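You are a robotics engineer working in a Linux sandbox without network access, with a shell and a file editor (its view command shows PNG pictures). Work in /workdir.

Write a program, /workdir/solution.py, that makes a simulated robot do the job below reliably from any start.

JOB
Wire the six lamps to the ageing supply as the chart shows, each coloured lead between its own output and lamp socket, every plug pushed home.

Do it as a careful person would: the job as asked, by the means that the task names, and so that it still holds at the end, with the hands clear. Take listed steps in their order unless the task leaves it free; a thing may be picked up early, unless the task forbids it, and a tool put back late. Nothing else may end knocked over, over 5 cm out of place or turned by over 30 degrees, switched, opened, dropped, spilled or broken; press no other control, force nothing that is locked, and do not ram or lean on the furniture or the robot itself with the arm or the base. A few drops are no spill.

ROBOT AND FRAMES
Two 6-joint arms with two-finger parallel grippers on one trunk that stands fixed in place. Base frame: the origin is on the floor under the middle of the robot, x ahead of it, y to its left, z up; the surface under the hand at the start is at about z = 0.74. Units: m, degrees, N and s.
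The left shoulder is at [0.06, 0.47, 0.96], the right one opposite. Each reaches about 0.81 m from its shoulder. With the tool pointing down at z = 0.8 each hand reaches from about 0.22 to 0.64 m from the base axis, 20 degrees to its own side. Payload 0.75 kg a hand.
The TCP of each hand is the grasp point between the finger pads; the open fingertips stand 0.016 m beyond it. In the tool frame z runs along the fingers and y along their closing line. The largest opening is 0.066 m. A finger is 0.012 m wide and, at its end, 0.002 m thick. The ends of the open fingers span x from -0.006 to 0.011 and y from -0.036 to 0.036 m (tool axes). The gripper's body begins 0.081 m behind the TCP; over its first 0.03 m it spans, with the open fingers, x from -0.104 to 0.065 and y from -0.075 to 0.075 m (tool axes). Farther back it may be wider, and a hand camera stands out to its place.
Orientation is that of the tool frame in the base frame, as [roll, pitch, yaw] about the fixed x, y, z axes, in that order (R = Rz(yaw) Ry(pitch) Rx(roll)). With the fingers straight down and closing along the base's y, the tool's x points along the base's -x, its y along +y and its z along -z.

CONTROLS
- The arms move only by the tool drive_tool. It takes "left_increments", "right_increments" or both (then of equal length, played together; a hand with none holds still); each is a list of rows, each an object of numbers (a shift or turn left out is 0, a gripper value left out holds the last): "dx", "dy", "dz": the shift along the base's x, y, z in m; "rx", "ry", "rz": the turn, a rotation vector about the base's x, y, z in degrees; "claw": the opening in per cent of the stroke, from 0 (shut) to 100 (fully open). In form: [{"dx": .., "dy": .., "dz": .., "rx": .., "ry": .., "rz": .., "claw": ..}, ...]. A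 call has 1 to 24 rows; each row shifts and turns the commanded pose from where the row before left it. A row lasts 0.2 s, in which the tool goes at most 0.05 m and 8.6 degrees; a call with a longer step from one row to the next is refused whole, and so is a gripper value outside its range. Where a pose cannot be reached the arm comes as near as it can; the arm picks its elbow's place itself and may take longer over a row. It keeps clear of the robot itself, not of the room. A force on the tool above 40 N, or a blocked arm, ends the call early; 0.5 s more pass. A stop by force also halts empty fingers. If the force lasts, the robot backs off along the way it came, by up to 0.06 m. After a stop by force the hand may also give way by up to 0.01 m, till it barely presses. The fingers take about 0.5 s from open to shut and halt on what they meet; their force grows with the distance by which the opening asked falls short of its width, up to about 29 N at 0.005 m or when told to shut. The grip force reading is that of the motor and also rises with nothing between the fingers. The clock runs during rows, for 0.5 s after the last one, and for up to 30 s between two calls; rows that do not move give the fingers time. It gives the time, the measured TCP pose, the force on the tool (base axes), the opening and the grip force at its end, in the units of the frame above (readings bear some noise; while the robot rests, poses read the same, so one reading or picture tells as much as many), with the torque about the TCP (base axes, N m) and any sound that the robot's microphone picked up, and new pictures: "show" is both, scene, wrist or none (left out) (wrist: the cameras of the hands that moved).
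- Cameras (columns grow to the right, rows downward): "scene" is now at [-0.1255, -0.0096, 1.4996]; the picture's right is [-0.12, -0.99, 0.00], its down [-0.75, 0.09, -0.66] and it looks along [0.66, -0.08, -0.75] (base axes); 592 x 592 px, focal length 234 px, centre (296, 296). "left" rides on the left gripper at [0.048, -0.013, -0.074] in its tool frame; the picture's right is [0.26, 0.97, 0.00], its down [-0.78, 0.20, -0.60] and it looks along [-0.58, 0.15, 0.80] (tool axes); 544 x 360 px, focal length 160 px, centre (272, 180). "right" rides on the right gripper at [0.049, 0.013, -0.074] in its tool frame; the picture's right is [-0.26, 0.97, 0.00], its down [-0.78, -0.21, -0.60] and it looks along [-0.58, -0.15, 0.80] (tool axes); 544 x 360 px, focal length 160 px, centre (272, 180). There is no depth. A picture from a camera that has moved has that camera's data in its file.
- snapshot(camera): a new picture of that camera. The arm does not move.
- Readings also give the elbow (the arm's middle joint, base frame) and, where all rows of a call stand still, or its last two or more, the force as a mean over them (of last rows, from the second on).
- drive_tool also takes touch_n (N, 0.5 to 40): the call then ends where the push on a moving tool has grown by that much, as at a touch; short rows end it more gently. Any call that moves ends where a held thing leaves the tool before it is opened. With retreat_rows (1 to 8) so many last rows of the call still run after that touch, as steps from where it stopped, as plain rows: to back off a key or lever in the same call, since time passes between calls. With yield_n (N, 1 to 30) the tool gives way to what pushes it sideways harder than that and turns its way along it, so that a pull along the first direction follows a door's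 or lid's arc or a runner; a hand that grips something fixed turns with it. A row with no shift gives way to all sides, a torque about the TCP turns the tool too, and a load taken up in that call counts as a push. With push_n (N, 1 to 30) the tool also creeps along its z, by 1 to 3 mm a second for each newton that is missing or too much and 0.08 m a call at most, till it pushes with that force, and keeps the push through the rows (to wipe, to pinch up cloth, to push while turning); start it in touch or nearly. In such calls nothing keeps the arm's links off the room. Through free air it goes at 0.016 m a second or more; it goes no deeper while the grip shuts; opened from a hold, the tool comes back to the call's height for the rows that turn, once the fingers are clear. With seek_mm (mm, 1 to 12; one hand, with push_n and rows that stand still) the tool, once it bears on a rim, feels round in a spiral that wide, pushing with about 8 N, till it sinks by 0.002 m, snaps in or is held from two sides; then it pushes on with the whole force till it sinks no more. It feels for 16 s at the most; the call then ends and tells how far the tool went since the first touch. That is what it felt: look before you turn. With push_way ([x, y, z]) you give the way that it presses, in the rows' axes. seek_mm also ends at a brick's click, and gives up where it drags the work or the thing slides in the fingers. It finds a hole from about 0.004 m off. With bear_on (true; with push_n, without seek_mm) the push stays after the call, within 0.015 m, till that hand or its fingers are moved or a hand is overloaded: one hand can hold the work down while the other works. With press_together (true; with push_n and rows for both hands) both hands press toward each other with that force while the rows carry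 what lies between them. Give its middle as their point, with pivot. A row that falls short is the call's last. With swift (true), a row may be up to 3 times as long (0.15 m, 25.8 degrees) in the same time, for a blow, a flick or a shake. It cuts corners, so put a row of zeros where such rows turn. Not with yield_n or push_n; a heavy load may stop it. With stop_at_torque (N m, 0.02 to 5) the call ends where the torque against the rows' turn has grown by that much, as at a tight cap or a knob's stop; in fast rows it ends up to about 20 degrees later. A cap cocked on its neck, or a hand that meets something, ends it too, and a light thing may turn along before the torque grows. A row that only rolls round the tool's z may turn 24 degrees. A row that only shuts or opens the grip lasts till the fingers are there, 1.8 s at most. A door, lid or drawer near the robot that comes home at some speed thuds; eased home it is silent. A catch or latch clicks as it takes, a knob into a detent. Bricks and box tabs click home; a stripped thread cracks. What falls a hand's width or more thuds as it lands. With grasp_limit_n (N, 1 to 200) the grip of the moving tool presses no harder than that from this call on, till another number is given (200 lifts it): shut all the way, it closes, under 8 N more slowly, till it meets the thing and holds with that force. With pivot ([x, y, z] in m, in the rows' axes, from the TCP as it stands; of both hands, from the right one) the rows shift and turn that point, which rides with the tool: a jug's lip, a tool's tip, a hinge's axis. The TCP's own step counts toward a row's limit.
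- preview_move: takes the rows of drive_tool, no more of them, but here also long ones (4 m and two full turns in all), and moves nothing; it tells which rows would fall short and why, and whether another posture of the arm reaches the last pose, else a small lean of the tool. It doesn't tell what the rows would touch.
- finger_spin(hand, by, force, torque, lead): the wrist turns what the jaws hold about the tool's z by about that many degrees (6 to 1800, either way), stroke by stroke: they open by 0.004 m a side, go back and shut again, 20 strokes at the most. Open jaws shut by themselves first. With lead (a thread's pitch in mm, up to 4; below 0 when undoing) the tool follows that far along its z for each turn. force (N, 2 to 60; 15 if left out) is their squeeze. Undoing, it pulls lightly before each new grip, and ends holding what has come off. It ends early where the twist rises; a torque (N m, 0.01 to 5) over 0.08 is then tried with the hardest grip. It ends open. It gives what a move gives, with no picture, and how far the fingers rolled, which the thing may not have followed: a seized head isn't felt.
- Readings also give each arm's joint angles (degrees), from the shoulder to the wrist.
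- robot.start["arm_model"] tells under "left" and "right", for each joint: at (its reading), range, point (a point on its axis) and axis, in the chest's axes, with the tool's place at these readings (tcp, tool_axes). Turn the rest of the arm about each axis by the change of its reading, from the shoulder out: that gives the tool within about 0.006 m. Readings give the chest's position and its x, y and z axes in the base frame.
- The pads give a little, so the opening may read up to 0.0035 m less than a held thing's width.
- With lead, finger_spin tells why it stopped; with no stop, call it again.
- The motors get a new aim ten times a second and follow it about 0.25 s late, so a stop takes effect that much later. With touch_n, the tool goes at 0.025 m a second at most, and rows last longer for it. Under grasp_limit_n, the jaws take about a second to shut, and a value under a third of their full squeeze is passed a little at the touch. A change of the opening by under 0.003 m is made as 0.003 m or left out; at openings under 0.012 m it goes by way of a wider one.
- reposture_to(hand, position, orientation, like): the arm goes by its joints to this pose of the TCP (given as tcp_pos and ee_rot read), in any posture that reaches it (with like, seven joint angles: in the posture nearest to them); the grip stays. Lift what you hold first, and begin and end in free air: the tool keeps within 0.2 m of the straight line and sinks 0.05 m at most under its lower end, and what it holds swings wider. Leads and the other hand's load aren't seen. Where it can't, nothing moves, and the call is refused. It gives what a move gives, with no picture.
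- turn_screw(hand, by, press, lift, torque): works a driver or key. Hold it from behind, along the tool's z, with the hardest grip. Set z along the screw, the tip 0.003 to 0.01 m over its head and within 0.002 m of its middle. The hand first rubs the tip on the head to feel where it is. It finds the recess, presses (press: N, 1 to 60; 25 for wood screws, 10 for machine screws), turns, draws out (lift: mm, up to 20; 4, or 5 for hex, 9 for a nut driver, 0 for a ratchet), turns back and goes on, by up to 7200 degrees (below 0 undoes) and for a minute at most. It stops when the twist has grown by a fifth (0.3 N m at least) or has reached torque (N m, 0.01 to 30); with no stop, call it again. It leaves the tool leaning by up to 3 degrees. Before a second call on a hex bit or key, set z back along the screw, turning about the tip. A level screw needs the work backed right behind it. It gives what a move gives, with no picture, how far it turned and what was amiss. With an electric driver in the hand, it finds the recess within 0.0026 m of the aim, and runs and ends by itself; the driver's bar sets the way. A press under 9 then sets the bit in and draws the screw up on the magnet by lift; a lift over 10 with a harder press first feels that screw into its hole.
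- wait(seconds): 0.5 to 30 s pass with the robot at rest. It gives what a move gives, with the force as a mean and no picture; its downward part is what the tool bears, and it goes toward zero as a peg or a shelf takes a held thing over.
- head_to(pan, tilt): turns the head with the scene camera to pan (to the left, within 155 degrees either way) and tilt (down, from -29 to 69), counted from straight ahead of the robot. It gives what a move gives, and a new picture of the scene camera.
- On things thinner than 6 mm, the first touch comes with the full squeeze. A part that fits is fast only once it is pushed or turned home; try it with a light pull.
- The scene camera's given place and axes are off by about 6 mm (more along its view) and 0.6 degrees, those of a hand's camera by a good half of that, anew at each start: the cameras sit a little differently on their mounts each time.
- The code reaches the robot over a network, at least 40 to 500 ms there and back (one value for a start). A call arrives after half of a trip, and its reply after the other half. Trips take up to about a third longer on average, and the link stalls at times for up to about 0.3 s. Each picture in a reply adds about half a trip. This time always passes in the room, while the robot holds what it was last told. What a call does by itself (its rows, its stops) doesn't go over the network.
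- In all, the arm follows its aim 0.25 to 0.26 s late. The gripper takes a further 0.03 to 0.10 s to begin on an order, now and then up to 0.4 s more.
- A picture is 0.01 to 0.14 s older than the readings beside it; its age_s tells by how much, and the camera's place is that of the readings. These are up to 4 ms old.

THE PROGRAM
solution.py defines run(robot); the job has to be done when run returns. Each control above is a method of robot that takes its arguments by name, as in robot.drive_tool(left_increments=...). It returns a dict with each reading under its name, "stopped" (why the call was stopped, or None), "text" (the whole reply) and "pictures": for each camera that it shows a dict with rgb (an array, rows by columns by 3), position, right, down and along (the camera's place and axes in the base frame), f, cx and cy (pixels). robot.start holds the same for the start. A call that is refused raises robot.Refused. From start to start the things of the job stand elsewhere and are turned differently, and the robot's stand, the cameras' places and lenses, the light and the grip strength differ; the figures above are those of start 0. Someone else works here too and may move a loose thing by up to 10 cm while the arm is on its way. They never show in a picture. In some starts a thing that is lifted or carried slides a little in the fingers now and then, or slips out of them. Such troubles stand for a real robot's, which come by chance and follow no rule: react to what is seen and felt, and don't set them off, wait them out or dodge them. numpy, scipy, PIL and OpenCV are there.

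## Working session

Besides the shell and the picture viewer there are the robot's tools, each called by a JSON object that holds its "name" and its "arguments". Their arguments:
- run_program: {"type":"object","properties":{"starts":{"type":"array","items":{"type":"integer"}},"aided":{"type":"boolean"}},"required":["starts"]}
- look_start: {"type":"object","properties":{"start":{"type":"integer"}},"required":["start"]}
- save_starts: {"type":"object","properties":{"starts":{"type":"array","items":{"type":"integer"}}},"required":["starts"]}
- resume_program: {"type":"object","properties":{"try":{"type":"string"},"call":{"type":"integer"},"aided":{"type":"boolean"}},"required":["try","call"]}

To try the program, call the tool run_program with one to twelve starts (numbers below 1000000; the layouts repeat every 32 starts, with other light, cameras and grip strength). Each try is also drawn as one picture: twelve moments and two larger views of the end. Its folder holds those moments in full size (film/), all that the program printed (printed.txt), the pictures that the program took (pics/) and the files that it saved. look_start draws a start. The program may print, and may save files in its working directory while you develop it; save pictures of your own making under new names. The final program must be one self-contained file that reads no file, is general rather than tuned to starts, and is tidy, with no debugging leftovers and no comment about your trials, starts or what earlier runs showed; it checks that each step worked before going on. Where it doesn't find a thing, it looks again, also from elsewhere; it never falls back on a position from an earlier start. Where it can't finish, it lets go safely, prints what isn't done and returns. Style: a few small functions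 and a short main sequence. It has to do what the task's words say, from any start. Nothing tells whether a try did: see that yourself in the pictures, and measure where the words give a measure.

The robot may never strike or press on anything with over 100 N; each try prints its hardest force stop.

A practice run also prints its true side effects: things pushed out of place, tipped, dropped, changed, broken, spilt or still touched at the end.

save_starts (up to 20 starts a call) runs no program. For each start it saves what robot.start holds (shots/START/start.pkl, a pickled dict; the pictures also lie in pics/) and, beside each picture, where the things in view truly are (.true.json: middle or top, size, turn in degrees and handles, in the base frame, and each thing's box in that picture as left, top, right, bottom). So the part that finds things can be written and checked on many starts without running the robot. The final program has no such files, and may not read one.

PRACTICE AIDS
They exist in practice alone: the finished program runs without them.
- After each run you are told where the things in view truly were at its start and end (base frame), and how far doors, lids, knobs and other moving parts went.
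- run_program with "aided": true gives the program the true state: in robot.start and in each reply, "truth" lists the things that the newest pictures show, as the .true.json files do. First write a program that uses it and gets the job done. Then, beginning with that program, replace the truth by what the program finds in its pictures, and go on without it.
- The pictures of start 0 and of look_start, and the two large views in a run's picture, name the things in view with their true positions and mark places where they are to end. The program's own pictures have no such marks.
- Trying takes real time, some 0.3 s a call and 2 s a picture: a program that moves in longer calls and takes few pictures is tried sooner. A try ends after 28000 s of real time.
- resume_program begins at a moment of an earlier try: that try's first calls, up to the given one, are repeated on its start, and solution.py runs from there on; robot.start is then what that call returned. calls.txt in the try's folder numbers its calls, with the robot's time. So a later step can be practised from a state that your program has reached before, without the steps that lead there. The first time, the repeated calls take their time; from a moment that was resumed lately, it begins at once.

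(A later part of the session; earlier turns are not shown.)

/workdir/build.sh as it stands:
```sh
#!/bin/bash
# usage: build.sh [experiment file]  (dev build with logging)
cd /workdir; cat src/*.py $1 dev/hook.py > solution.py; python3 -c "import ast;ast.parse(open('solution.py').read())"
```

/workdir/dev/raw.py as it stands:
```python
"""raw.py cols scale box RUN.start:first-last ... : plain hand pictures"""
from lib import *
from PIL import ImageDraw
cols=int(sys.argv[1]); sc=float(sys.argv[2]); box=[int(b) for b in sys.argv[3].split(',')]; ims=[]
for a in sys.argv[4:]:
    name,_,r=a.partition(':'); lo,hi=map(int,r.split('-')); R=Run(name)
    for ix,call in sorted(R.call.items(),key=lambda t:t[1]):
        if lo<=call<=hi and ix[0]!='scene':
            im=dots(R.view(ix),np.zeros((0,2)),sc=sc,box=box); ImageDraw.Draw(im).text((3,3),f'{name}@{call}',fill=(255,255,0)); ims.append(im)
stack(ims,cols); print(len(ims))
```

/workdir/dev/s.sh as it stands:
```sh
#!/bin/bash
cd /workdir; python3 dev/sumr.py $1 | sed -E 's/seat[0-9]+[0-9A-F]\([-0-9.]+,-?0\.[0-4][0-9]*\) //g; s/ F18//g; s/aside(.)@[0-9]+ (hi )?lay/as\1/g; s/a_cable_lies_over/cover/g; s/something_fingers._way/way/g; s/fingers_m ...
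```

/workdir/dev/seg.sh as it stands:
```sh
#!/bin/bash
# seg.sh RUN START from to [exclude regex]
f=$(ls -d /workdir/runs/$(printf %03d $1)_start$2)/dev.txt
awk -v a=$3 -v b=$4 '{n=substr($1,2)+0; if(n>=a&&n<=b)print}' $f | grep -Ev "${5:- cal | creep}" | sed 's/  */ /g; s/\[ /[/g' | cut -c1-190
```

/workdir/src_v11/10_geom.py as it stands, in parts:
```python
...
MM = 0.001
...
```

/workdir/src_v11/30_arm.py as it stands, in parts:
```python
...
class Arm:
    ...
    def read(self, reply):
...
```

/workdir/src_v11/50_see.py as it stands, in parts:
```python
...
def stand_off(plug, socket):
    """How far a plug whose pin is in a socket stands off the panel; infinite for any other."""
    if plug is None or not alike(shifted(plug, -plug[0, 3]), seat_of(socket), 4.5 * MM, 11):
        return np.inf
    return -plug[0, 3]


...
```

```bash
cd /workdir && ./build.sh && rm -rf src_v11 && cp -r src src_v11 && grep -n "seated 3\|EVENT\|TROUBLE" runs/031_start247/dev.txt | sed 's/  */ /g' | cut -c1-150; tail -30 runs/031_start247/dev.txt | grep seated | sed 's/  */ /g'; cat dev/fin.py
```

```text
385:[375] seated 3 [-1. -0.4 -0.5 18. -0.2 3.1] 0.96
388:[377] EVENT asidew
617:[598] EVENT reseat
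644:[629] seated 3 [-1.1 -0.6 -0.6 15.9 -0.4 2.8] 0.86
668:[655] seated 3 [-1.4 -0.6 -0.4 14.5 0.3 3.2] 0.86
[635] seated C [-0.9 -0.2 0.3 2. 0.2 0.3] 0.93
[637] seated B [-0.2 -0.1 0.1 0.5 -0.1 -0.1] 0.96
[639] seated A [ 0.1 -0.5 -0. 12.7 0. -0.6] 0.93
[642] seated F [-0.5 -0.4 0.3 66.9 -1.4 -0.1] 0.84
[644] seated E [-1.3 -0.1 0.1 2.8 -0.3 -0.4] 0.96
[646] seated D [-0.2 -0.1 -0. 1.6 0.3 -0.3] 0.96
[648] seated 6 [-0.7 0.2 -0. -2.9 0.4 -0.7] 0.94
[650] seated 5 [-0.2 -0.1 -0. -0.8 0.6 -0.2] 0.91
[653] seated 4 [-0.3 -0.1 -0.1 2.4 0. 0. ] 0.91
[655] seated 3 [-1.4 -0.6 -0.4 14.5 0.3 3.2] 0.86
[657] seated 2 [-0.2 -0.1 -0.2 2.7 -0.2 0.1] 0.92
[659] seated 1 [-0.4 -0.2 -0. 92.9 1.1 0.4] 0.95
[661] seated C [-0.6 -0.1 0.1 91.8 0.1 0.3] 0.95
[663] seated B [-0.5 0.1 0.1 1.6 -0. 0.2] 0.96
[665] seated A [-0.1 -0.4 -0. 15.1 0. -0.4] 0.93
"""fin.py RUN : the last true place of every plug against its socket"""
from lib import *
TS=pickle.load(open('truest.pkl','rb')); CH=dict(zip("123456BADCFE",2*["red","yellow","green","blue","white","orange"]))
for d in sorted(glob.glob(f'/workdir/runs/{int(sys.argv[1]):03d}_start*')):
    st=int(d.split('start')[-1]); R=Run(f'{sys.argv[1]}.{st}'); out=[]
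    for s,y in SOCKET_Y.items():
        v='--'
        for n,kw,r in R.log[-60:]:
            for t in r.get('truth') or []:
                c=np.array(t['centre'])-TS[st%32]
                if t['name']==CH[s]+' plug' and abs(c[1]-y)<.005 and c[0]>-.02 and abs(c[2]-.04)<.005: v=round(c[0]*1000)
        out.append(f'{s}:{v}')
    print(st,' '.join(out))
```

```bash
cd /workdir/dev && python3 raw.py 2 2.2 130,40,420,300 31.247:375-375 31.247:655-655; cd ..; sh dev/seg.sh 31 247 360 376 " cal " | tail -22
```

```text
2
[360] push 0 [-10.6 25.1 39. 20.1 -0.6 0.3] [-10.9 -15.8 3.6] 
[361] push 0 [-8.5 24.4 38.5 20.1 -0.6 0.3] [-9. -15.3 2.7] 
[362] push 0 [-7.1 25. 37.9 20. -0.6 0.4] [-8.7 -14.1 2.2] 
[363] push 0 [-7.1 25.1 37.8 20. -0.6 0.5] [-8.9 -12.9 2.1] 
[364] push 3 [-5.1 25.2 37.6 19.8 -0.7 0.9] [-15.5 -17.1 1.6] 
[365] push 3 [-4.3 25.3 37.4 19.6 -0.6 0.9] [-16.3 -19.5 2.7] 
[366] push 6 [-3. 25. 37.4 19.6 -0.8 0.8] [-15.2 -11.7 1.5] 
[367] push 6 [-2.9 25.1 37.4 19.6 -0.8 0.7] [-15.2 -11.6 1.9] 
[368] push 9 [-1.9 25. 37.1 19.6 -0.8 0.9] [-10.2 1.8 1. ] 
[369] push 12 [-1.4 24.7 36.9 19.3 -0.9 1.4] [-22.4 -12.6 0.8] 
[370] pushed 12 [1.6 25.7 37.6 19.6 -1.4 1.5] [10.9 15.9 0.1] snap
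[375] seated 3 [-1. -0.4 -0.5 18. -0.2 3.1] 0.96
```

View /tmp/a.png

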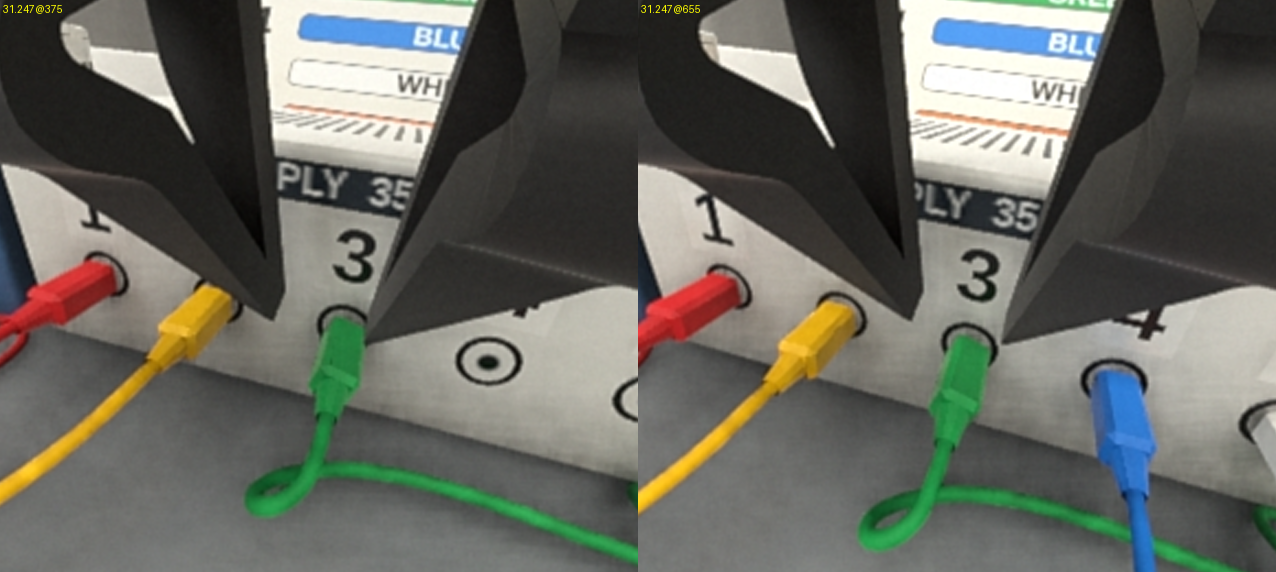

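```bash
cd /workdir/dev && cat > t61.py <<'EOF'
import re,glob,numpy as np
from scipy.spatial.transform import Rotation
rows=[]
for f in sorted(glob.glob('/workdir/runs/0[23][0-9]_start*/dev.txt')):
    run=int(f.split('/')[-2][:3])
    if run not in (24,25,26,27,29,30,31): continue
    L=open(f).read().split('\n'); last=None; res=False
    for l in L:
        m=re.match(r'\[(\d+)\] seated (\w) \[(.*?)\] ([\d.]+)',l)
        if 'EVENT reseat' in l: res=True
        if m:
            v=np.array(m[3].split(),float); R=Rotation.from_rotvec(np.radians(v[3:])).as_matrix(); ang=np.degrees(np.arccos(R[0,0]))
            if res and last and last[0]==m[2]: print(f.split('/')[-2],m[1],m[2],'reseat %.1f/%.1f -> %.1f/%.1f'%(last[1],last[2],-v[0],ang))
            res=False; last=(m[2],-v[0],ang); rows.append((-v[0],ang))
r=np.array(rows); print(len(r),np.percentile(r[:,1],[50,90,95,99]), ((r[:,0]<1.2)&(r[:,0]+r[:,1]*.105>1.2)).sum(), (r[:,0]>1.2).sum())
EOF
python3 t61.py | tail -60
```

```text
027_start136 643 B reseat 1.3/0.5 -> 1.4/0.1
027_start136 689 B reseat 1.6/0.7 -> 1.3/0.1
027_start137 605 5 reseat 1.3/0.1 -> 1.3/0.2
027_start138 699 4 reseat 1.7/1.8 -> 2.3/0.3
027_start138 717 4 reseat 2.3/0.3 -> 2.1/0.8
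027_start138 814 D reseat 4.8/5.0 -> 0.9/0.6
027_start138 1270 5 reseat 2.0/0.8 -> 1.3/1.0
027_start138 1300 5 reseat 1.4/1.5 -> 1.4/0.9
027_start138 1321 4 reseat 1.6/0.6 -> 1.9/0.3
027_start138 1339 4 reseat 1.9/0.3 -> 1.5/1.0
027_start138 1383 5 reseat 1.6/1.1 -> 1.3/0.7
027_start138 1404 4 reseat 1.7/0.6 -> 2.0/0.5
027_start138 1422 4 reseat 2.0/0.5 -> 1.4/1.1
027_start144 906 E reseat 2.1/4.7 -> 0.8/0.2
027_start144 931 6 reseat 2.5/3.6 -> 0.7/0.2
027_start144 1103 6 reseat 2.3/3.7 -> 0.9/0.2
027_start144 1273 6 reseat 2.2/3.6 -> 0.6/0.2
027_start144 1785 E reseat 1.3/3.6 -> 0.5/0.4
027_start144 1809 6 reseat 1.4/2.6 -> 0.7/0.2
027_start144 1840 1 reseat 1.4/0.6 -> -0.0/0.0
027_start144 1866 B reseat 1.4/0.3 -> 1.2/0.4
027_start144 2258 A reseat 6.1/1.2 -> 3.8/1.2
027_start144 2278 A reseat 3.8/1.2 -> 1.6/0.2
027_start144 2324 A reseat 1.9/0.8 -> 1.3/0.4
029_start163 410 6 reseat 5.5/4.9 -> 2.3/0.9
029_start163 678 6 reseat 1.6/1.0 -> 1.4/0.4
029_start175 533 C reseat 1.8/0.7 -> 1.5/0.7
029_start175 614 C reseat 1.7/1.1 -> 0.7/0.3
029_start182 225 F reseat 1.7/0.4 -> 1.0/0.7
029_start182 658 F reseat 1.3/1.0 -> 0.6/0.6
029_start182 688 4 reseat 1.7/2.3 -> 1.2/0.3
029_start187 872 F reseat 3.2/3.2 -> 0.2/0.4
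029_start187 894 E reseat 2.1/1.3 -> 1.2/0.6
029_start187 919 6 reseat 2.0/1.6 -> 0.6/0.1
029_start188 845 B reseat 1.3/0.8 -> 0.9/0.1
029_start191 673 C reseat 2.9/4.2 -> 0.6/0.4
030_start194 84 C reseat 1.5/0.5 -> 0.7/0.8
030_start202 682 5 reseat 1.5/0.6 -> 1.2/0.3
030_start203 625 6 reseat 1.7/0.5 -> 1.0/0.4
030_start203 687 F reseat 1.6/3.3 -> 1.0/0.6
030_start203 726 C reseat 1.4/2.3 -> 0.6/0.4
030_start203 753 F reseat 2.0/0.9 -> 0.7/0.9
030_start205 740 E reseat 1.3/4.0 -> 0.3/0.7
030_start205 764 6 reseat 2.4/2.8 -> 0.5/0.1
030_start205 802 A reseat 1.6/2.2 -> 0.6/0.0
030_start208 865 6 reseat 2.5/3.0 -> 0.5/0.4
030_start216 537 A reseat 1.8/0.3 -> 1.4/0.4
030_start217 325 5 reseat 2.3/1.0 -> 1.6/0.3
030_start217 632 E reseat 1.2/0.4 -> 0.9/0.4
030_start217 657 5 reseat 1.6/0.3 -> 1.5/0.2
030_start217 702 5 reseat 1.7/0.1 -> 1.3/0.6
030_start217 747 5 reseat 1.9/0.5 -> 1.4/2.1
031_start227 541 E reseat 3.5/2.9 -> 0.6/0.8
031_start227 565 6 reseat 2.1/1.3 -> 1.4/0.7
031_start233 635 E reseat 3.9/6.1 -> 0.4/0.8
031_start233 681 E reseat 1.7/1.1 -> 0.4/0.3
031_start239 347 1 reseat 1.6/0.8 -> 0.5/0.4
031_start241 879 4 reseat 1.5/0.9 -> 1.3/0.8
031_start247 618 E reseat 1.5/2.6 -> 1.1/0.3
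3212 [nan nan nan nan] 41 296/workdir/dev/t61.py:12: RuntimeWarning: invalid value encountered in arccos
  v=np.array(m[3].split(),float); R=Rotation.from_rotvec(np.radians(v[3:])).as_matrix(); ang=np.degrees(np.arccos(R[0,0]))
```

```bash
cd /workdir && python3 - <<'EOF'
p='src/50_see.py'
s=open(p).read()
s=s.replace('''    """How far a plug whose pin is in a socket stands off the panel; infinite for any other."""''','''    """The widest gap between the panel and a plug whose pin is in a socket; infinite for any other plug."""''')
s=s.replace('''    return -plug[0, 3]
''','''    return 8 * MM * np.linalg.norm(plug[1:3, 0]) - plug[0, 3]
''')
open(p,'w').write(s)
EOF
./build.sh; rm -rf src_v11; cp -r src src_v11
```

```text
(no output)
```

{"name": "run_program", "arguments": {"starts": [256,270,288,302,257,258,260,263,266,273,275,279], "aided": true}}

```text
start 256: the program ran to its end; ended at 767 s after 595 calls; force stops 0; side effects: none; picture: runs/036_start256/film.png
truly, at the start (base frame, m): red lead middle [0.268, -0.199, 0.743]; red plug middle [0.288, -0.057, 0.746], turned -13.0 degrees; red plug middle [0.33, -0.083, 0.746], turned -44.0 degrees; yellow lead middle [0.34, 0.19, 0.743]; yellow plug middle [0.385, 0.321, 0.746], turned -155.0 degrees; yellow plug middle [0.429, 0.297, 0.746], turned 76.0 degrees; green lead middle [0.342, -0.32, 0.743]; green plug middle [0.292, -0.447, 0.746], turned -101.0 degrees; green plug middle [0.34, -0.46, 0.746], turned 36.0 degrees; blue lead middle [0.438, 0.298, 0.743]; blue plug middle [0.381, 0.424, 0.746], turned -21.0 degrees; blue plug middle [0.429, 0.437, 0.746], turned -138.0 degrees; white lead middle [0.483, -0.359, 0.743]; white plug middle [0.417, -0.481, 0.746],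 turned -128.0 degrees; white plug middle [0.464, -0.496, 0.746], turned -86.0 degrees; orange lead middle [0.41, 0.059, 0.743]
truly, at the end (base frame, m): red lead middle [0.431, 0.132, 0.763]; red plug middle [0.531, 0.27, 0.78], turned -48.0 degrees; yellow lead middle [0.452, 0.185, 0.766]; yellow plug middle [0.531, 0.364, 0.78], turned 113.0 degrees; green lead middle [0.481, -0.138, 0.765]; green plug middle [0.53, -0.276, 0.78], turned -17.0 degrees; green plug middle [0.531, -0.025, 0.78], turned 32.0 degrees; blue lead middle [0.451, 0.094, 0.763]; blue plug middle [0.531, -0.075, 0.78], turned -92.0 degrees; white lead middle [0.458, -0.282, 0.764]; white plug middle [0.531, -0.125, 0.78], turned -123.0 degrees; orange lead middle [0.48, -0.251, 0.755]; orange plug middle [0.531, -0.175, 0.78], turned -97.0 degrees; orange plug middle [0.531, -0.37, 0.78], turned -83.0 degrees; sample lamp middle [0.595, -0.464, 0.848], turned -170.0 degrees; sample lamp middle [0.595, 0.364, 0.848], turned 90.0 degrees
All six leads are wired as the chart shows: {'orange': '6E', 'yellow': '2A', 'red': '1B', 'green': '3D', 'white': '5F', 'blue': '4C'}

start 270: the program ran to its end; ended at 897 s after 626 calls; force stops 1, the hardest at 40 N; side effects: none; picture: runs/036_start270/film.png
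truly, at the start (base frame, m): red lead middle [0.25, -0.167, 0.743]; red plug middle [0.265, -0.029, 0.746], turned -59.0 degrees; yellow lead middle [0.374, 0.28, 0.743]; yellow plug middle [0.391, 0.417, 0.746], turned 102.0 degrees; yellow plug middle [0.439, 0.403, 0.746], turned 169.0 degrees; green lead middle [0.331, -0.361, 0.743]; green plug middle [0.344, -0.499, 0.746], turned -94.0 degrees; green plug middle [0.392, -0.485, 0.746], turned -52.0 degrees; blue lead middle [0.349, 0.17, 0.744]; blue plug middle [0.385, 0.304, 0.746], turned -119.0 degrees; blue plug middle [0.43, 0.282, 0.746], turned 162.0 degrees; white lead middle [0.441, -0.208, 0.743]; white plug middle [0.372, -0.325, 0.746], turned -133.0 degrees; white plug middle [0.417, -0.347, 0.746], turned -117.0 degrees; orange lead middle [0.454, 0.126, 0.743]; orange plug middle [0.396, 0.011, 0.746], turned -104.0 degrees
truly, at the end (base frame, m): red lead middle [0.403, 0.177, 0.767]; red plug middle [0.48, 0.125, 0.78], turned 50.0 degrees; red plug middle [0.481, 0.32, 0.78], turned 90.0 degrees; yellow lead middle [0.404, 0.234, 0.764]; yellow plug middle [0.481, 0.075, 0.78], turned 172.0 degrees; yellow plug middle [0.481, 0.414, 0.78], turned 92.0 degrees; green lead middle [0.403, -0.069, 0.762]; green plug middle [0.48, 0.026, 0.78], turned -96.0 degrees; green plug middle [0.481, -0.226, 0.78], turned 1.0 degrees; blue lead middle [0.392, 0.104, 0.755]; blue plug middle [0.48, -0.025, 0.78], turned -80.0 degrees; blue plug middle [0.48, 0.226, 0.779], turned -14.0 degrees; white lead middle [0.419, -0.236, 0.762]; white plug middle [0.481, -0.075, 0.78], turned 29.0 degrees; white plug middle [0.481, -0.414, 0.78], turned 79.0 degrees; orange lead middle [0.396, -0.191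, 0.768]
All six leads are wired as the chart shows: {'white': '5F', 'orange': '6E', 'blue': '4C', 'yellow': '2A', 'red': '1B', 'green': '3D'}

start 288: the program ran to its end; ended at 686 s after 588 calls; force stops 0; side effects: none; picture: runs/036_start288/film.png
truly, at the start (base frame, m): red lead middle [0.268, -0.199, 0.743]; red plug middle [0.288, -0.057, 0.746], turned -13.0 degrees; red plug middle [0.33, -0.083, 0.746], turned -44.0 degrees; yellow lead middle [0.34, 0.19, 0.743]; yellow plug middle [0.385, 0.321, 0.746], turned -155.0 degrees; yellow plug middle [0.429, 0.297, 0.746], turned 76.0 degrees; green lead middle [0.342, -0.32, 0.743]; green plug middle [0.292, -0.447, 0.746], turned -101.0 degrees; green plug middle [0.34, -0.46, 0.746], turned 36.0 degrees; blue lead middle [0.438, 0.298, 0.743]; blue plug middle [0.381, 0.424, 0.746], turned -21.0 degrees; blue plug middle [0.429, 0.437, 0.746], turned -138.0 degrees; white lead middle [0.483, -0.359, 0.743]; white plug middle [0.417, -0.481, 0.746], turned -128.0 degrees; white plug middle [0.464, -0.496, 0.746], turned -86.0 degrees; orange lead middle [0.41, 0.059, 0.743]
truly, at the end (base frame, m): red lead middle [0.422, 0.17, 0.757]; red plug middle [0.531, 0.27, 0.78], turned -96.0 degrees; yellow lead middle [0.452, 0.185, 0.766]; yellow plug middle [0.531, 0.364, 0.78], turned 95.0 degrees; green lead middle [0.474, -0.119, 0.764]; green plug middle [0.531, -0.025, 0.781], turned 13.0 degrees; green plug middle [0.531, -0.276, 0.78], turned -94.0 degrees; blue lead middle [0.431, 0.06, 0.755]; blue plug middle [0.531, -0.075, 0.78], turned -90.0 degrees; white lead middle [0.459, -0.282, 0.764]; white plug middle [0.531, -0.125, 0.78], turned -154.0 degrees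; white plug middle [0.531, -0.464, 0.78], turned -90.0 degrees; orange lead middle [0.479, -0.252, 0.755]; orange plug middle [0.531, -0.175, 0.78], turned -127.0 degrees; orange plug middle [0.531, -0.37, 0.78], turned -101.0 degrees; sample lamp middle [0.595, -0.464, 0.848], turned -170.0 degrees
All six leads are wired as the chart shows: {'yellow': '2A', 'red': '1B', 'orange': '6E', 'green': '3D', 'white': '5F', 'blue': '4C'}

start 302: the program ran to its end; ended at 954 s after 647 calls; force stops 0; side effects: none; picture: runs/036_start302/film.png
truly, at the start (base frame, m): red lead middle [0.25, -0.167, 0.743]; red plug middle [0.265, -0.029, 0.746], turned -59.0 degrees; yellow lead middle [0.374, 0.28, 0.743]; yellow plug middle [0.391, 0.417, 0.746], turned 102.0 degrees; yellow plug middle [0.439, 0.403, 0.746], turned 169.0 degrees; green lead middle [0.331, -0.361, 0.743]; green plug middle [0.344, -0.499, 0.746], turned -94.0 degrees; green plug middle [0.392, -0.485, 0.746], turned -52.0 degrees; blue lead middle [0.349, 0.17, 0.744]; blue plug middle [0.385, 0.304, 0.746], turned -119.0 degrees; blue plug middle [0.43, 0.282, 0.746], turned 162.0 degrees; white lead middle [0.441, -0.208, 0.743]; white plug middle [0.372, -0.325, 0.746], turned -133.0 degrees; white plug middle [0.417, -0.347, 0.746], turned -117.0 degrees; orange lead middle [0.454, 0.126, 0.743]; orange plug middle [0.396, 0.011, 0.746], turned -104.0 degrees
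truly, at the end (base frame, m): red lead middle [0.401, 0.185, 0.771]; red plug middle [0.481, 0.125, 0.78], turned -93.0 degrees; red plug middle [0.481, 0.32, 0.78], turned 104.0 degrees; yellow lead middle [0.407, 0.24, 0.766]; yellow plug middle [0.481, 0.075, 0.78], turned -81.0 degrees; yellow plug middle [0.48, 0.414, 0.78], turned 94.0 degrees; green lead middle [0.411, -0.063, 0.762]; green plug middle [0.481, 0.025, 0.78], turned -85.0 degrees; green plug middle [0.481, -0.226, 0.78], turned -124.0 degrees; blue lead middle [0.397, 0.106, 0.757]; blue plug middle [0.481, -0.025, 0.78], turned -90.0 degrees; blue plug middle [0.481, 0.226, 0.78], turned -11.0 degrees; white lead middle [0.41, -0.239, 0.761]; white plug middle [0.481, -0.075, 0.78], turned -45.0 degrees; white plug middle [0.481, -0.414, 0.78], turned 90.0 degrees; orange lead middle [0.396, -0.189, 0.773]
All six leads are wired as the chart shows: {'white': '5F', 'orange': '6E', 'blue': '4C', 'yellow': '2A', 'red': '1B', 'green': '3D'}

start 257: the program ran to its end; ended at 805 s after 655 calls; force stops 0; side effects: none; picture: runs/036_start257/film.png
truly, at the start (base frame, m): red lead middle [0.327, 0.009, 0.743]; red plug middle [0.278, 0.138, 0.746], turned -99.0 degrees; red plug middle [0.327, 0.147, 0.746], turned -53.0 degrees; yellow lead middle [0.388, 0.156, 0.743]; yellow plug middle [0.363, 0.293, 0.746], turned -123.0 degrees; yellow plug middle [0.413, 0.293, 0.746], turned -101.0 degrees; green lead middle [0.369, -0.155, 0.746]; green plug middle [0.385, -0.278, 0.746], turned -121.0 degrees; green plug middle [0.435, -0.281, 0.746], turned 174.0 degrees; blue lead middle [0.277, 0.208, 0.743]; blue plug middle [0.235, 0.34, 0.746], turned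 -40.0 degrees; blue plug middle [0.284, 0.346, 0.746], turned -125.0 degrees; white lead middle [0.379, -0.218, 0.743]; white plug middle [0.347, -0.353, 0.746], turned -108.0 degrees; white plug middle [0.397, -0.355, 0.746], turned -76.0 degrees; orange lead middle [0.442, 0.028, 0.744]
truly, at the end (base frame, m): red lead middle [0.433, 0.2, 0.754]; red plug middle [0.481, 0.32, 0.78], turned -110.0 degrees; yellow lead middle [0.449, 0.23, 0.759]; yellow plug middle [0.481, 0.414, 0.78], turned 90.0 degrees; green lead middle [0.371, -0.116, 0.761]; green plug middle [0.481, -0.226, 0.78], turned -161.0 degrees; blue lead middle [0.421, 0.067, 0.761]; blue plug middle [0.481, -0.025, 0.78], turned -91.0 degrees; white lead middle [0.389, -0.242, 0.768]; white plug middle [0.481, -0.075, 0.78], turned -147.0 degrees; white plug middle [0.48, -0.414, 0.78], turned 79.0 degrees; orange lead middle [0.431, -0.168, 0.76]; orange plug middle [0.481, -0.125, 0.78], turned -89.0 degrees; orange plug middle [0.481, -0.32, 0.78], turned -74.0 degrees; sample lamp middle [0.545, 0.414, 0.848], turned 90.0 degrees; sample lamp middle [0.545, -0.414, 0.848], turned -170.0 degrees
All six leads are wired as the chart shows: {'orange': '6E', 'yellow': '2A', 'red': '1B', 'green': '3D', 'white': '5F', 'blue': '4C'}

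start 258: the program ran to its end; ended at 826 s after 686 calls; force stops 1, the hardest at 40 N; side effects: none; picture: runs/036_start258/film.png
truly, at the start (base frame, m): red lead middle [0.37, 0.046, 0.743]; red plug middle [0.305, 0.168, 0.747], turned -72.0 degrees; red plug middle [0.352, 0.184, 0.746], turned 47.0 degrees; yellow lead middle [0.318, 0.204, 0.744]; yellow plug middle [0.321, 0.343, 0.746], turned -118.0 degrees; yellow plug middle [0.369, 0.332, 0.746], turned -138.0 degrees; green lead middle [0.386, -0.338, 0.743]; green plug middle [0.395, -0.433, 0.746], turned 108.0 degrees; green plug middle [0.437, -0.459, 0.746], turned -165.0 degrees; blue lead middle [0.31, 0.3, 0.743]; blue plug middle [0.29, 0.432, 0.746], turned -52.0 degrees; blue plug middle [0.34, 0.44, 0.746], turned 99.0 degrees; white lead middle [0.434, -0.205, 0.743]; white plug middle [0.406, -0.341, 0.746], turned 76.0 degrees; white plug middle [0.456, -0.342, 0.746], turned -70.0 degrees; orange lead middle [0.498, 0.197, 0.743]
truly, at the end (base frame, m): red lead middle [0.473, 0.21, 0.763]; red plug middle [0.531, 0.37, 0.78], turned 90.0 degrees; red plug middle [0.531, 0.175, 0.78], turned 11.0 degrees; yellow lead middle [0.464, 0.292, 0.754]; yellow plug middle [0.531, 0.125, 0.78], turned -73.0 degrees; yellow plug middle [0.531, 0.464, 0.78], turned 90.0 degrees; green lead middle [0.441, -0.052, 0.756]; green plug middle [0.531, 0.075, 0.78], turned -89.0 degrees; green plug middle [0.531, -0.176, 0.78], turned -95.0 degrees; blue lead middle [0.476, 0.146, 0.767]; blue plug middle [0.531, 0.276, 0.78], turned 0.0 degrees; blue plug middle [0.531, 0.025, 0.78], turned -1.0 degrees; white lead middle [0.492, -0.17, 0.762]; white plug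 middle [0.531, -0.025, 0.78], turned -91.0 degrees; white plug middle [0.531, -0.364, 0.78], turned 89.0 degrees; orange lead middle [0.48, -0.152, 0.755]
All six leads are wired as the chart shows: {'white': '5F', 'orange': '6E', 'red': '1B', 'blue': '4C', 'yellow': '2A', 'green': '3D'}

start 260: the program ran to its end; ended at 739 s after 650 calls; force stops 0; side effects: none; picture: runs/036_start260/film.png
truly, at the start (base frame, m): red lead middle [0.326, 0.095, 0.743]; red plug middle [0.296, 0.229, 0.746], turned -81.0 degrees; red plug middle [0.346, 0.235, 0.746], turned -22.0 degrees; yellow lead middle [0.453, 0.364, 0.743]; yellow plug middle [0.441, 0.475, 0.746], turned -120.0 degrees; yellow plug middle [0.487, 0.495, 0.746], turned -100.0 degrees; green lead middle [0.416, -0.208, 0.743]; green plug middle [0.423, -0.31, 0.746], turned -56.0 degrees; green plug middle [0.468, -0.331, 0.746], turned 157.0 degrees; blue lead middle [0.352, 0.358, 0.743]; blue plug middle [0.303, 0.487, 0.746], turned -21.0 degrees; blue plug middle [0.352, 0.496, 0.746], turned -131.0 degrees; white lead middle [0.446, -0.002, 0.743]; white plug middle [0.385, -0.127, 0.747], turned 75.0 degrees; white plug middle [0.434, -0.14, 0.746], turned -107.0 degrees; orange lead middle [0.393, 0.183, 0.743]
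truly, at the end (base frame, m): red lead middle [0.419, 0.365, 0.769]; red plug middle [0.53, 0.47, 0.78], turned 91.0 degrees; yellow lead middle [0.452, 0.393, 0.769]; yellow plug middle [0.531, 0.564, 0.78], turned -39.0 degrees; green lead middle [0.439, 0.058, 0.761]; green plug middle [0.531, -0.076, 0.78], turned 46.0 degrees; blue lead middle [0.44, 0.252, 0.763]; blue plug middle [0.53, 0.376, 0.779], turned 79.0 degrees; white lead middle [0.501, -0.08, 0.76]; white plug middle [0.531, -0.264, 0.78], turned -96.0 degrees; orange lead middle [0.485, -0.02, 0.764]; orange plug middle [0.531, -0.17, 0.78], turned -86.0 degrees; sample lamp middle [0.595, 0.47, 0.848], turned 140.0 degrees; sample lamp middle [0.595, 0.564, 0.848], turned 90.0 degrees; sample lamp middle [0.595, 0.376, 0.848], turned -170.0 degrees; sample lamp middle [0.595, -0.264, 0.848], turned -170.0 degrees
All six leads are wired as the chart shows: {'white': '5F', 'orange': '6E', 'blue': '4C', 'yellow': '2A', 'red': '1B', 'green': '3D'}

start 263: the program ran to its end; ended at 772 s after 595 calls; force stops 0; side effects: none; picture: runs/036_start263/film.png
truly, at the start (base frame, m): red lead middle [0.334, -0.007, 0.743]; red plug middle [0.276, 0.106, 0.747], turned 125.0 degrees; red plug middle [0.317, 0.134, 0.746], turned 21.0 degrees; yellow lead middle [0.39, 0.269, 0.743]; yellow plug middle [0.425, 0.403, 0.746], turned -156.0 degrees; yellow plug middle [0.47, 0.383, 0.746], turned -135.0 degrees; green lead middle [0.423, -0.359, 0.743]; green plug middle [0.349, -0.476, 0.746], turned -132.0 degrees; green plug middle [0.395, -0.495, 0.746], turned -90.0 degrees; blue lead middle [0.291, 0.208, 0.743]; blue plug middle [0.286, 0.333, 0.746], turned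 -106.0 degrees; blue plug middle [0.335, 0.342, 0.746], turned 40.0 degrees; white lead middle [0.253, -0.252, 0.743]; white plug middle [0.272, -0.389, 0.746], turned -91.0 degrees; white plug middle [0.32, -0.373, 0.746], turned -50.0 degrees; orange lead middle [0.414, 0.148, 0.743]
truly, at the end (base frame, m): red lead middle [0.428, 0.227, 0.754]; red plug middle [0.481, 0.125, 0.78], turned -150.0 degrees; red plug middle [0.481, 0.32, 0.78], turned 90.0 degrees; yellow lead middle [0.39, 0.239, 0.766]; yellow plug middle [0.48, 0.075, 0.781], turned 173.0 degrees; yellow plug middle [0.48, 0.414, 0.78], turned 88.0 degrees; green lead middle [0.425, -0.118, 0.763]; green plug middle [0.481, 0.025, 0.78], turned -90.0 degrees; green plug middle [0.481, -0.226, 0.78], turned -119.0 degrees; blue lead middle [0.392, 0.094, 0.765]; blue plug middle [0.481, -0.025, 0.78], turned -87.0 degrees; blue plug middle [0.481, 0.226, 0.78], turned 33.0 degrees; white lead middle [0.428, -0.244, 0.763]; white plug middle [0.481, -0.075, 0.78], turned 106.0 degrees; white plug middle [0.481, -0.414, 0.78], turned 89.0 degrees; orange lead middle [0.425, -0.179, 0.756]
All six leads are wired as the chart shows: {'orange': '6E', 'red': '1B', 'green': '3D', 'white': '5F', 'blue': '4C', 'yellow': '2A'}

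start 266: the program ran to its end; ended at 1178 s after 793 calls; force stops 0; side effects: none; picture: runs/036_start266/film.png
truly, at the start (base frame, m): red lead middle [0.245, -0.015, 0.743]; red plug middle [0.246, 0.124, 0.746], turned -125.0 degrees; red plug middle [0.295, 0.115, 0.746], turned -74.0 degrees; yellow lead middle [0.359, 0.201, 0.743]; yellow plug middle [0.322, 0.335, 0.746], turned -119.0 degrees; yellow plug middle [0.372, 0.339, 0.746], turned -94.0 degrees; green lead middle [0.319, -0.259, 0.743]; green plug middle [0.257, -0.383, 0.746], turned -116.0 degrees; green plug middle [0.305, -0.397, 0.746], turned -82.0 degrees; blue lead middle [0.286, 0.302, 0.743]; blue plug middle [0.241, 0.431, 0.746], turned -51.0 degrees; blue plug middle [0.289, 0.442, 0.746], turned -82.0 degrees; white lead middle [0.35, -0.152, 0.743]; white plug middle [0.32, -0.283, 0.746], turned -65.0 degrees; white plug middle [0.37, -0.284, 0.746], turned 72.0 degrees; orange lead middle [0.431, 0.057, 0.743]
truly, at the end (base frame, m): red lead middle [0.373, 0.189, 0.772]; red plug middle [0.481, 0.32, 0.78], turned 83.0 degrees; red plug middle [0.481, 0.125, 0.78], turned 20.0 degrees; yellow lead middle [0.433, 0.236, 0.768]; yellow plug middle [0.481, 0.414, 0.78], turned 90.0 degrees; yellow plug middle [0.481, 0.075, 0.78], turned 42.0 degrees; green lead middle [0.399, -0.101, 0.764]; green plug middle [0.481, 0.025, 0.78], turned -92.0 degrees; green plug middle [0.481, -0.226, 0.78], turned -103.0 degrees; blue lead middle [0.397, 0.116, 0.765]; blue plug middle [0.481, 0.226, 0.78], turned -42.0 degrees; blue plug middle [0.481, -0.025, 0.78], turned -90.0 degrees; white lead middle [0.392, -0.234, 0.759]; white plug middle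 [0.481, -0.414, 0.78], turned 93.0 degrees; white plug middle [0.481, -0.075, 0.78], turned 8.0 degrees; orange lead middle [0.431, -0.202, 0.755]
Retrying: a cable lies over the yellow plug
Retrying: a cable lies over the yellow plug
Retrying: a cable lies over the white plug
Retrying: a cable lies over the white plug
All six leads are wired as the chart shows: {'orange': '6E', 'yellow': '2A', 'red': '1B', 'green': '3D', 'white': '5F', 'blue': '4C'}

start 273: the program ran to its end; ended at 1034 s after 729 calls; force stops 1, the hardest at 40 N; side effects: none; picture: runs/036_start273/film.png
truly, at the start (base frame, m): red lead middle [0.324, -0.081, 0.744]; red plug middle [0.28, 0.051, 0.746], turned -154.0 degrees; red plug middle [0.33, 0.055, 0.747], turned -78.0 degrees; yellow lead middle [0.432, 0.278, 0.743]; yellow plug middle [0.406, 0.414, 0.746], turned -123.0 degrees; yellow plug middle [0.456, 0.414, 0.746], turned -98.0 degrees; green lead middle [0.344, -0.342, 0.743]; green plug middle [0.356, -0.48, 0.746], turned -103.0 degrees; green plug middle [0.404, -0.467, 0.746], turned -163.0 degrees; blue lead middle [0.336, 0.184, 0.744]; blue plug middle [0.3, 0.317, 0.746], turned 1.0 degrees; blue plug middle [0.35, 0.322, 0.746], turned 33.0 degrees; white lead middle [0.369, -0.227, 0.743]; white plug middle [0.391, -0.376, 0.746], turned -178.0 degrees; white plug middle [0.436, -0.334, 0.746], turned -138.0 degrees; orange lead middle [0.344, 0.037, 0.743]
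truly, at the end (base frame, m): red lead middle [0.464, 0.193, 0.759]; red plug middle [0.53, 0.319, 0.78], turned -105.0 degrees; red plug middle [0.531, 0.125, 0.78], turned 179.0 degrees; yellow lead middle [0.439, 0.237, 0.763]; yellow plug middle [0.531, 0.075, 0.78], turned 22.0 degrees; yellow plug middle [0.531, 0.414, 0.78], turned -23.0 degrees; green lead middle [0.462, -0.066, 0.763]; green plug middle [0.531, 0.025, 0.78], turned -88.0 degrees; green plug middle [0.531, -0.226, 0.78], turned 171.0 degrees; blue lead middle [0.49, 0.053, 0.76]; blue plug middle [0.531, -0.025, 0.78], turned 102.0 degrees; blue plug middle [0.531, 0.226, 0.78], turned -80.0 degrees; white lead middle [0.454, -0.245, 0.757]; white plug middle [0.531, -0.075, 0.78], turned 136.0 degrees; white plug middle [0.531, -0.414, 0.78], turned 96.0 degrees; orange lead middle [0.489, -0.162, 0.759]
A plug was heard to come out; checking them all.
Retrying: stopped in row 1 (left hand): the force on the tool passed its limit at 40 N (the readings are from after the stop); the commanded pose is now the measured one
Retrying: stopped in row 8 (left hand): the held thing left the tool; the commanded pose is now the measured one
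All six leads are wired as the chart shows: {'orange': '6E', 'blue': '4C', 'yellow': '2A', 'red': '1B', 'white': '5F', 'green': '3D'}

start 275: the program ran to its end; ended at 784 s after 596 calls; force stops 0; side effects: none; picture: runs/036_start275/film.png
truly, at the start (base frame, m): red lead middle [0.309, 0.055, 0.743]; red plug middle [0.282, 0.192, 0.746], turned 118.0 degrees; red plug middle [0.323, 0.19, 0.746], turned -78.0 degrees; yellow lead middle [0.415, 0.176, 0.743]; yellow plug middle [0.324, 0.28, 0.746], turned -98.0 degrees; yellow plug middle [0.367, 0.306, 0.746], turned 114.0 degrees; green lead middle [0.232, -0.384, 0.743]; green plug middle [0.249, -0.521, 0.746], turned -91.0 degrees; green plug middle [0.296, -0.506, 0.746], turned -54.0 degrees; blue lead middle [0.402, 0.285, 0.744]; blue plug middle [0.306, 0.373, 0.746], turned -153.0 degrees; blue plug middle [0.337, 0.416, 0.746], turned -161.0 degrees; white lead middle [0.315, -0.208, 0.743]; white plug middle [0.341, -0.345, 0.746], turned -89.0 degrees; white plug middle [0.387, -0.327, 0.746], turned -47.0 degrees; orange lead middle [0.382, 0.084, 0.743]
truly, at the end (base frame, m): red lead middle [0.433, 0.124, 0.762]; red plug middle [0.481, 0.075, 0.78], turned 175.0 degrees; red plug middle [0.481, 0.27, 0.78], turned -11.0 degrees; yellow lead middle [0.41, 0.18, 0.763]; yellow plug middle [0.481, 0.025, 0.78], turned 82.0 degrees; yellow plug middle [0.48, 0.364, 0.781], turned 103.0 degrees; green lead middle [0.442, -0.115, 0.758]; green plug middle [0.481, -0.025, 0.78], turned 59.0 degrees; green plug middle [0.481, -0.276, 0.78], turned 169.0 degrees; blue lead middle [0.433, 0.053, 0.764]; blue plug middle [0.481, -0.075, 0.781], turned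 -97.0 degrees; blue plug middle [0.481, 0.176, 0.78], turned 119.0 degrees; white lead middle [0.399, -0.292, 0.77]; white plug middle [0.48, -0.125, 0.78], turned -62.0 degrees; white plug middle [0.481, -0.464, 0.78], turned -88.0 degrees; orange lead middle [0.372, -0.268, 0.77]
Retrying: something is in the fingers' way
All six leads are wired as the chart shows: {'white': '5F', 'orange': '6E', 'red': '1B', 'green': '3D', 'blue': '4C', 'yellow': '2A'}

start 279: the program ran to its end; ended at 796 s after 583 calls; force stops 0; side effects: none; picture: runs/036_start279/film.png
truly, at the start (base frame, m): red lead middle [0.422, -0.091, 0.745]; red plug middle [0.367, 0.037, 0.746], turned -82.0 degrees; red plug middle [0.425, 0.048, 0.746], turned -107.0 degrees; yellow lead middle [0.439, 0.202, 0.755]; yellow plug middle [0.391, 0.317, 0.747], turned -150.0 degrees; yellow plug middle [0.457, 0.345, 0.746], turned 174.0 degrees; green lead middle [0.258, -0.219, 0.743]; green plug middle [0.227, -0.354, 0.746], turned -112.0 degrees; green plug middle [0.277, -0.356, 0.746], turned -71.0 degrees; blue lead middle [0.311, 0.414, 0.743]; blue plug middle [0.325, 0.552, 0.746], turned -64.0 degrees; blue plug middle [0.373, 0.538, 0.746], turned -149.0 degrees; white lead middle [0.412, -0.173, 0.743]; white plug middle [0.407, -0.312, 0.746], turned -56.0 degrees; white plug middle [0.456, -0.303, 0.746], turned -137.0 degrees; orange lead middle [0.454, 0.128, 0.751]
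truly, at the end (base frame, m): red lead middle [0.429, 0.256, 0.754]; red plug middle [0.481, 0.175, 0.78], turned -5.0 degrees; red plug middle [0.481, 0.37, 0.78], turned 84.0 degrees; yellow lead middle [0.409, 0.297, 0.758]; yellow plug middle [0.481, 0.125, 0.78], turned 18.0 degrees; yellow plug middle [0.481, 0.464, 0.78], turned 91.0 degrees; green lead middle [0.447, -0.036, 0.763]; green plug middle [0.481, -0.176, 0.78], turned 3.0 degrees; blue lead middle [0.404, 0.119, 0.763]; blue plug middle [0.481, 0.025, 0.78], turned 1.0 degrees; blue plug middle [0.48, 0.276, 0.779], turned 18.0 degrees; white lead middle [0.397, -0.18, 0.761]; white plug middle [0.48, -0.025, 0.781], turned 22.0 degrees; white plug middle [0.481, -0.364, 0.78], turned 90.0 degrees; orange lead middle [0.393, -0.12, 0.763]; orange plug middle [0.481, -0.075, 0.78], turned 88.0 degrees
All six leads are wired as the chart shows: {'orange': '6E', 'yellow': '2A', 'red': '1B', 'green': '3D', 'white': '5F', 'blue': '4C'}
```

```bash
cd /workdir && sh dev/s.sh 36 260 && cd dev && python3 fin.py 36
```

```text
start256 596 calls: | rB lay39 ; | oE | o6 | yA asy177 ; | y2 | r1 | gD | g3 | wF asw401 ; | w5 | bC | b4
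start257 656 calls: | oE miss61 miss83 | o6 | yA asy164 ; | y2 | rB | r1 | gD | g3 tug377 ; | wF asw460 ; | w5 | bC | b4
start258 687 calls: | bC | yA | wF asw116 ; | w5 miss200 STOP200 miss222 STOP222 miss244 STOP244 miss266 lay267 ; | oE lay328 ; | o6 | rB | r1 | b4 | y2 | gD | g3
start260 651 calls: | wF asw42 ; | w5 | oE aso142 ; | o6 | bC | b4 | yA asy321 ; | y2 | rB | r1 tug456 hoist [ 198.43 -140.    170.  ] [-260.64  225.92    0.  ]@475 ; | gD | g3 lay576 ;
start263 596 calls: | wF | oE lay76 ; | o6 hi reseat@162 | rB | r1 | gD | g3 | w5 | bC | b4 | yA asy480 ; | y2
start266 794 calls: | rB | oE | o6 | yA asidey@147 T150:cover ; T157:cover ; tug166 ; hi | y2 reseat@267 | r1 | gD | g3 | wF asw429 ; T441:cover ; w16 | w5 T490:cover ; tug499 ; tug525 ; out5@552 ; tug559 | bC | b4 | w5 miss695 reseat@743
start270 627 calls: | rB lay39 ; | wF asw100 ; | w5 | oE lay205 ; | o6 | bC | b4 | yA asy385 ; | y2 | r1 | gD | g3 STOP593
start273 730 calls: | oE | rB | o6 hi | bC twin@149 hi | b4 hi POP201 outB@240 | yA asy255 ; | y2 | rB | r1 hi T394:stopped_row_1_(left_ha STOP394 ; tug404 ; hi T439:stopped_row_8_(left_ha STOP439 ; tug448 | wF | r1 out1@513 ; tug520 | w5 | gD | g3 | r1
start275 597 calls: | gD T36:way ; | wF asw94 ; | w5 | oE | o6 | rB | r1 | g3 | bC | b4 | yA asy481 ; | y2
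start279 584 calls: | gD | oE lay78 ; | o6 hi | yA | y2 | rB | r1 | g3 | wF asw383 ; | w5 | bC | b4
start288 589 calls: | rB lay39 ; | yA asy98 ; | y2 | r1 hi | oE | o6 | gD | g3 | wF asw395 ; | w5 | bC | b4
start302 648 calls: | rB lay39 ; | wF asw101 ; | w5 | oE lay200 ; | o6 | bC | b4 | yA asy379 ; | y2 | r1 tug474 ; | gD | g3
256 1:-9 2:-9 3:-9 4:-9 5:-9 6:-9 A:-9 B:-9 C:-9 D:-10 E:-9 F:-10
257 1:-9 2:-9 3:-9 4:-9 5:-9 6:-9 A:-9 B:-9 C:-9 D:-9 E:-9 F:-10
258 1:-9 2:-9 3:-9 4:-9 5:-9 6:-- A:-9 B:-9 C:-9 D:-9 E:-- F:-9
260 1:-9 2:-9 3:-9 4:-9 5:-9 6:-9 A:-9 B:-10 C:-10 D:-9 E:-9 F:-9
263 1:-9 2:-10 3:-9 4:-9 5:-9 6:-- A:-10 B:-9 C:-9 D:-9 E:-- F:-9
266 1:-9 2:-9 3:-9 4:-9 5:-9 6:-- A:-9 B:-9 C:-9 D:-9 E:-- F:-9
270 1:-10 2:-9 3:-10 4:-10 5:-9 6:-- A:-9 B:-9 C:-10 D:-9 E:-- F:-9
273 1:-9 2:-9 3:-9 4:-9 5:-9 6:-- A:-9 B:-10 C:-9 D:-9 E:-- F:-9
275 1:-9 2:-9 3:-9 4:-9 5:-10 6:-- A:-10 B:-9 C:-9 D:-9 E:-- F:-9
279 1:-9 2:-9 3:-9 4:-9 5:-10 6:-- A:-9 B:-9 C:-10 D:-9 E:-- F:-9
288 1:-9 2:-9 3:-9 4:-9 5:-9 6:-9 A:-9 B:-9 C:-9 D:-9 E:-9 F:-9
302 1:-9 2:-9 3:-9 4:-9 5:-9 6:-- A:-10 B:-9 C:-9 D:-9 E:-- F:-9
```

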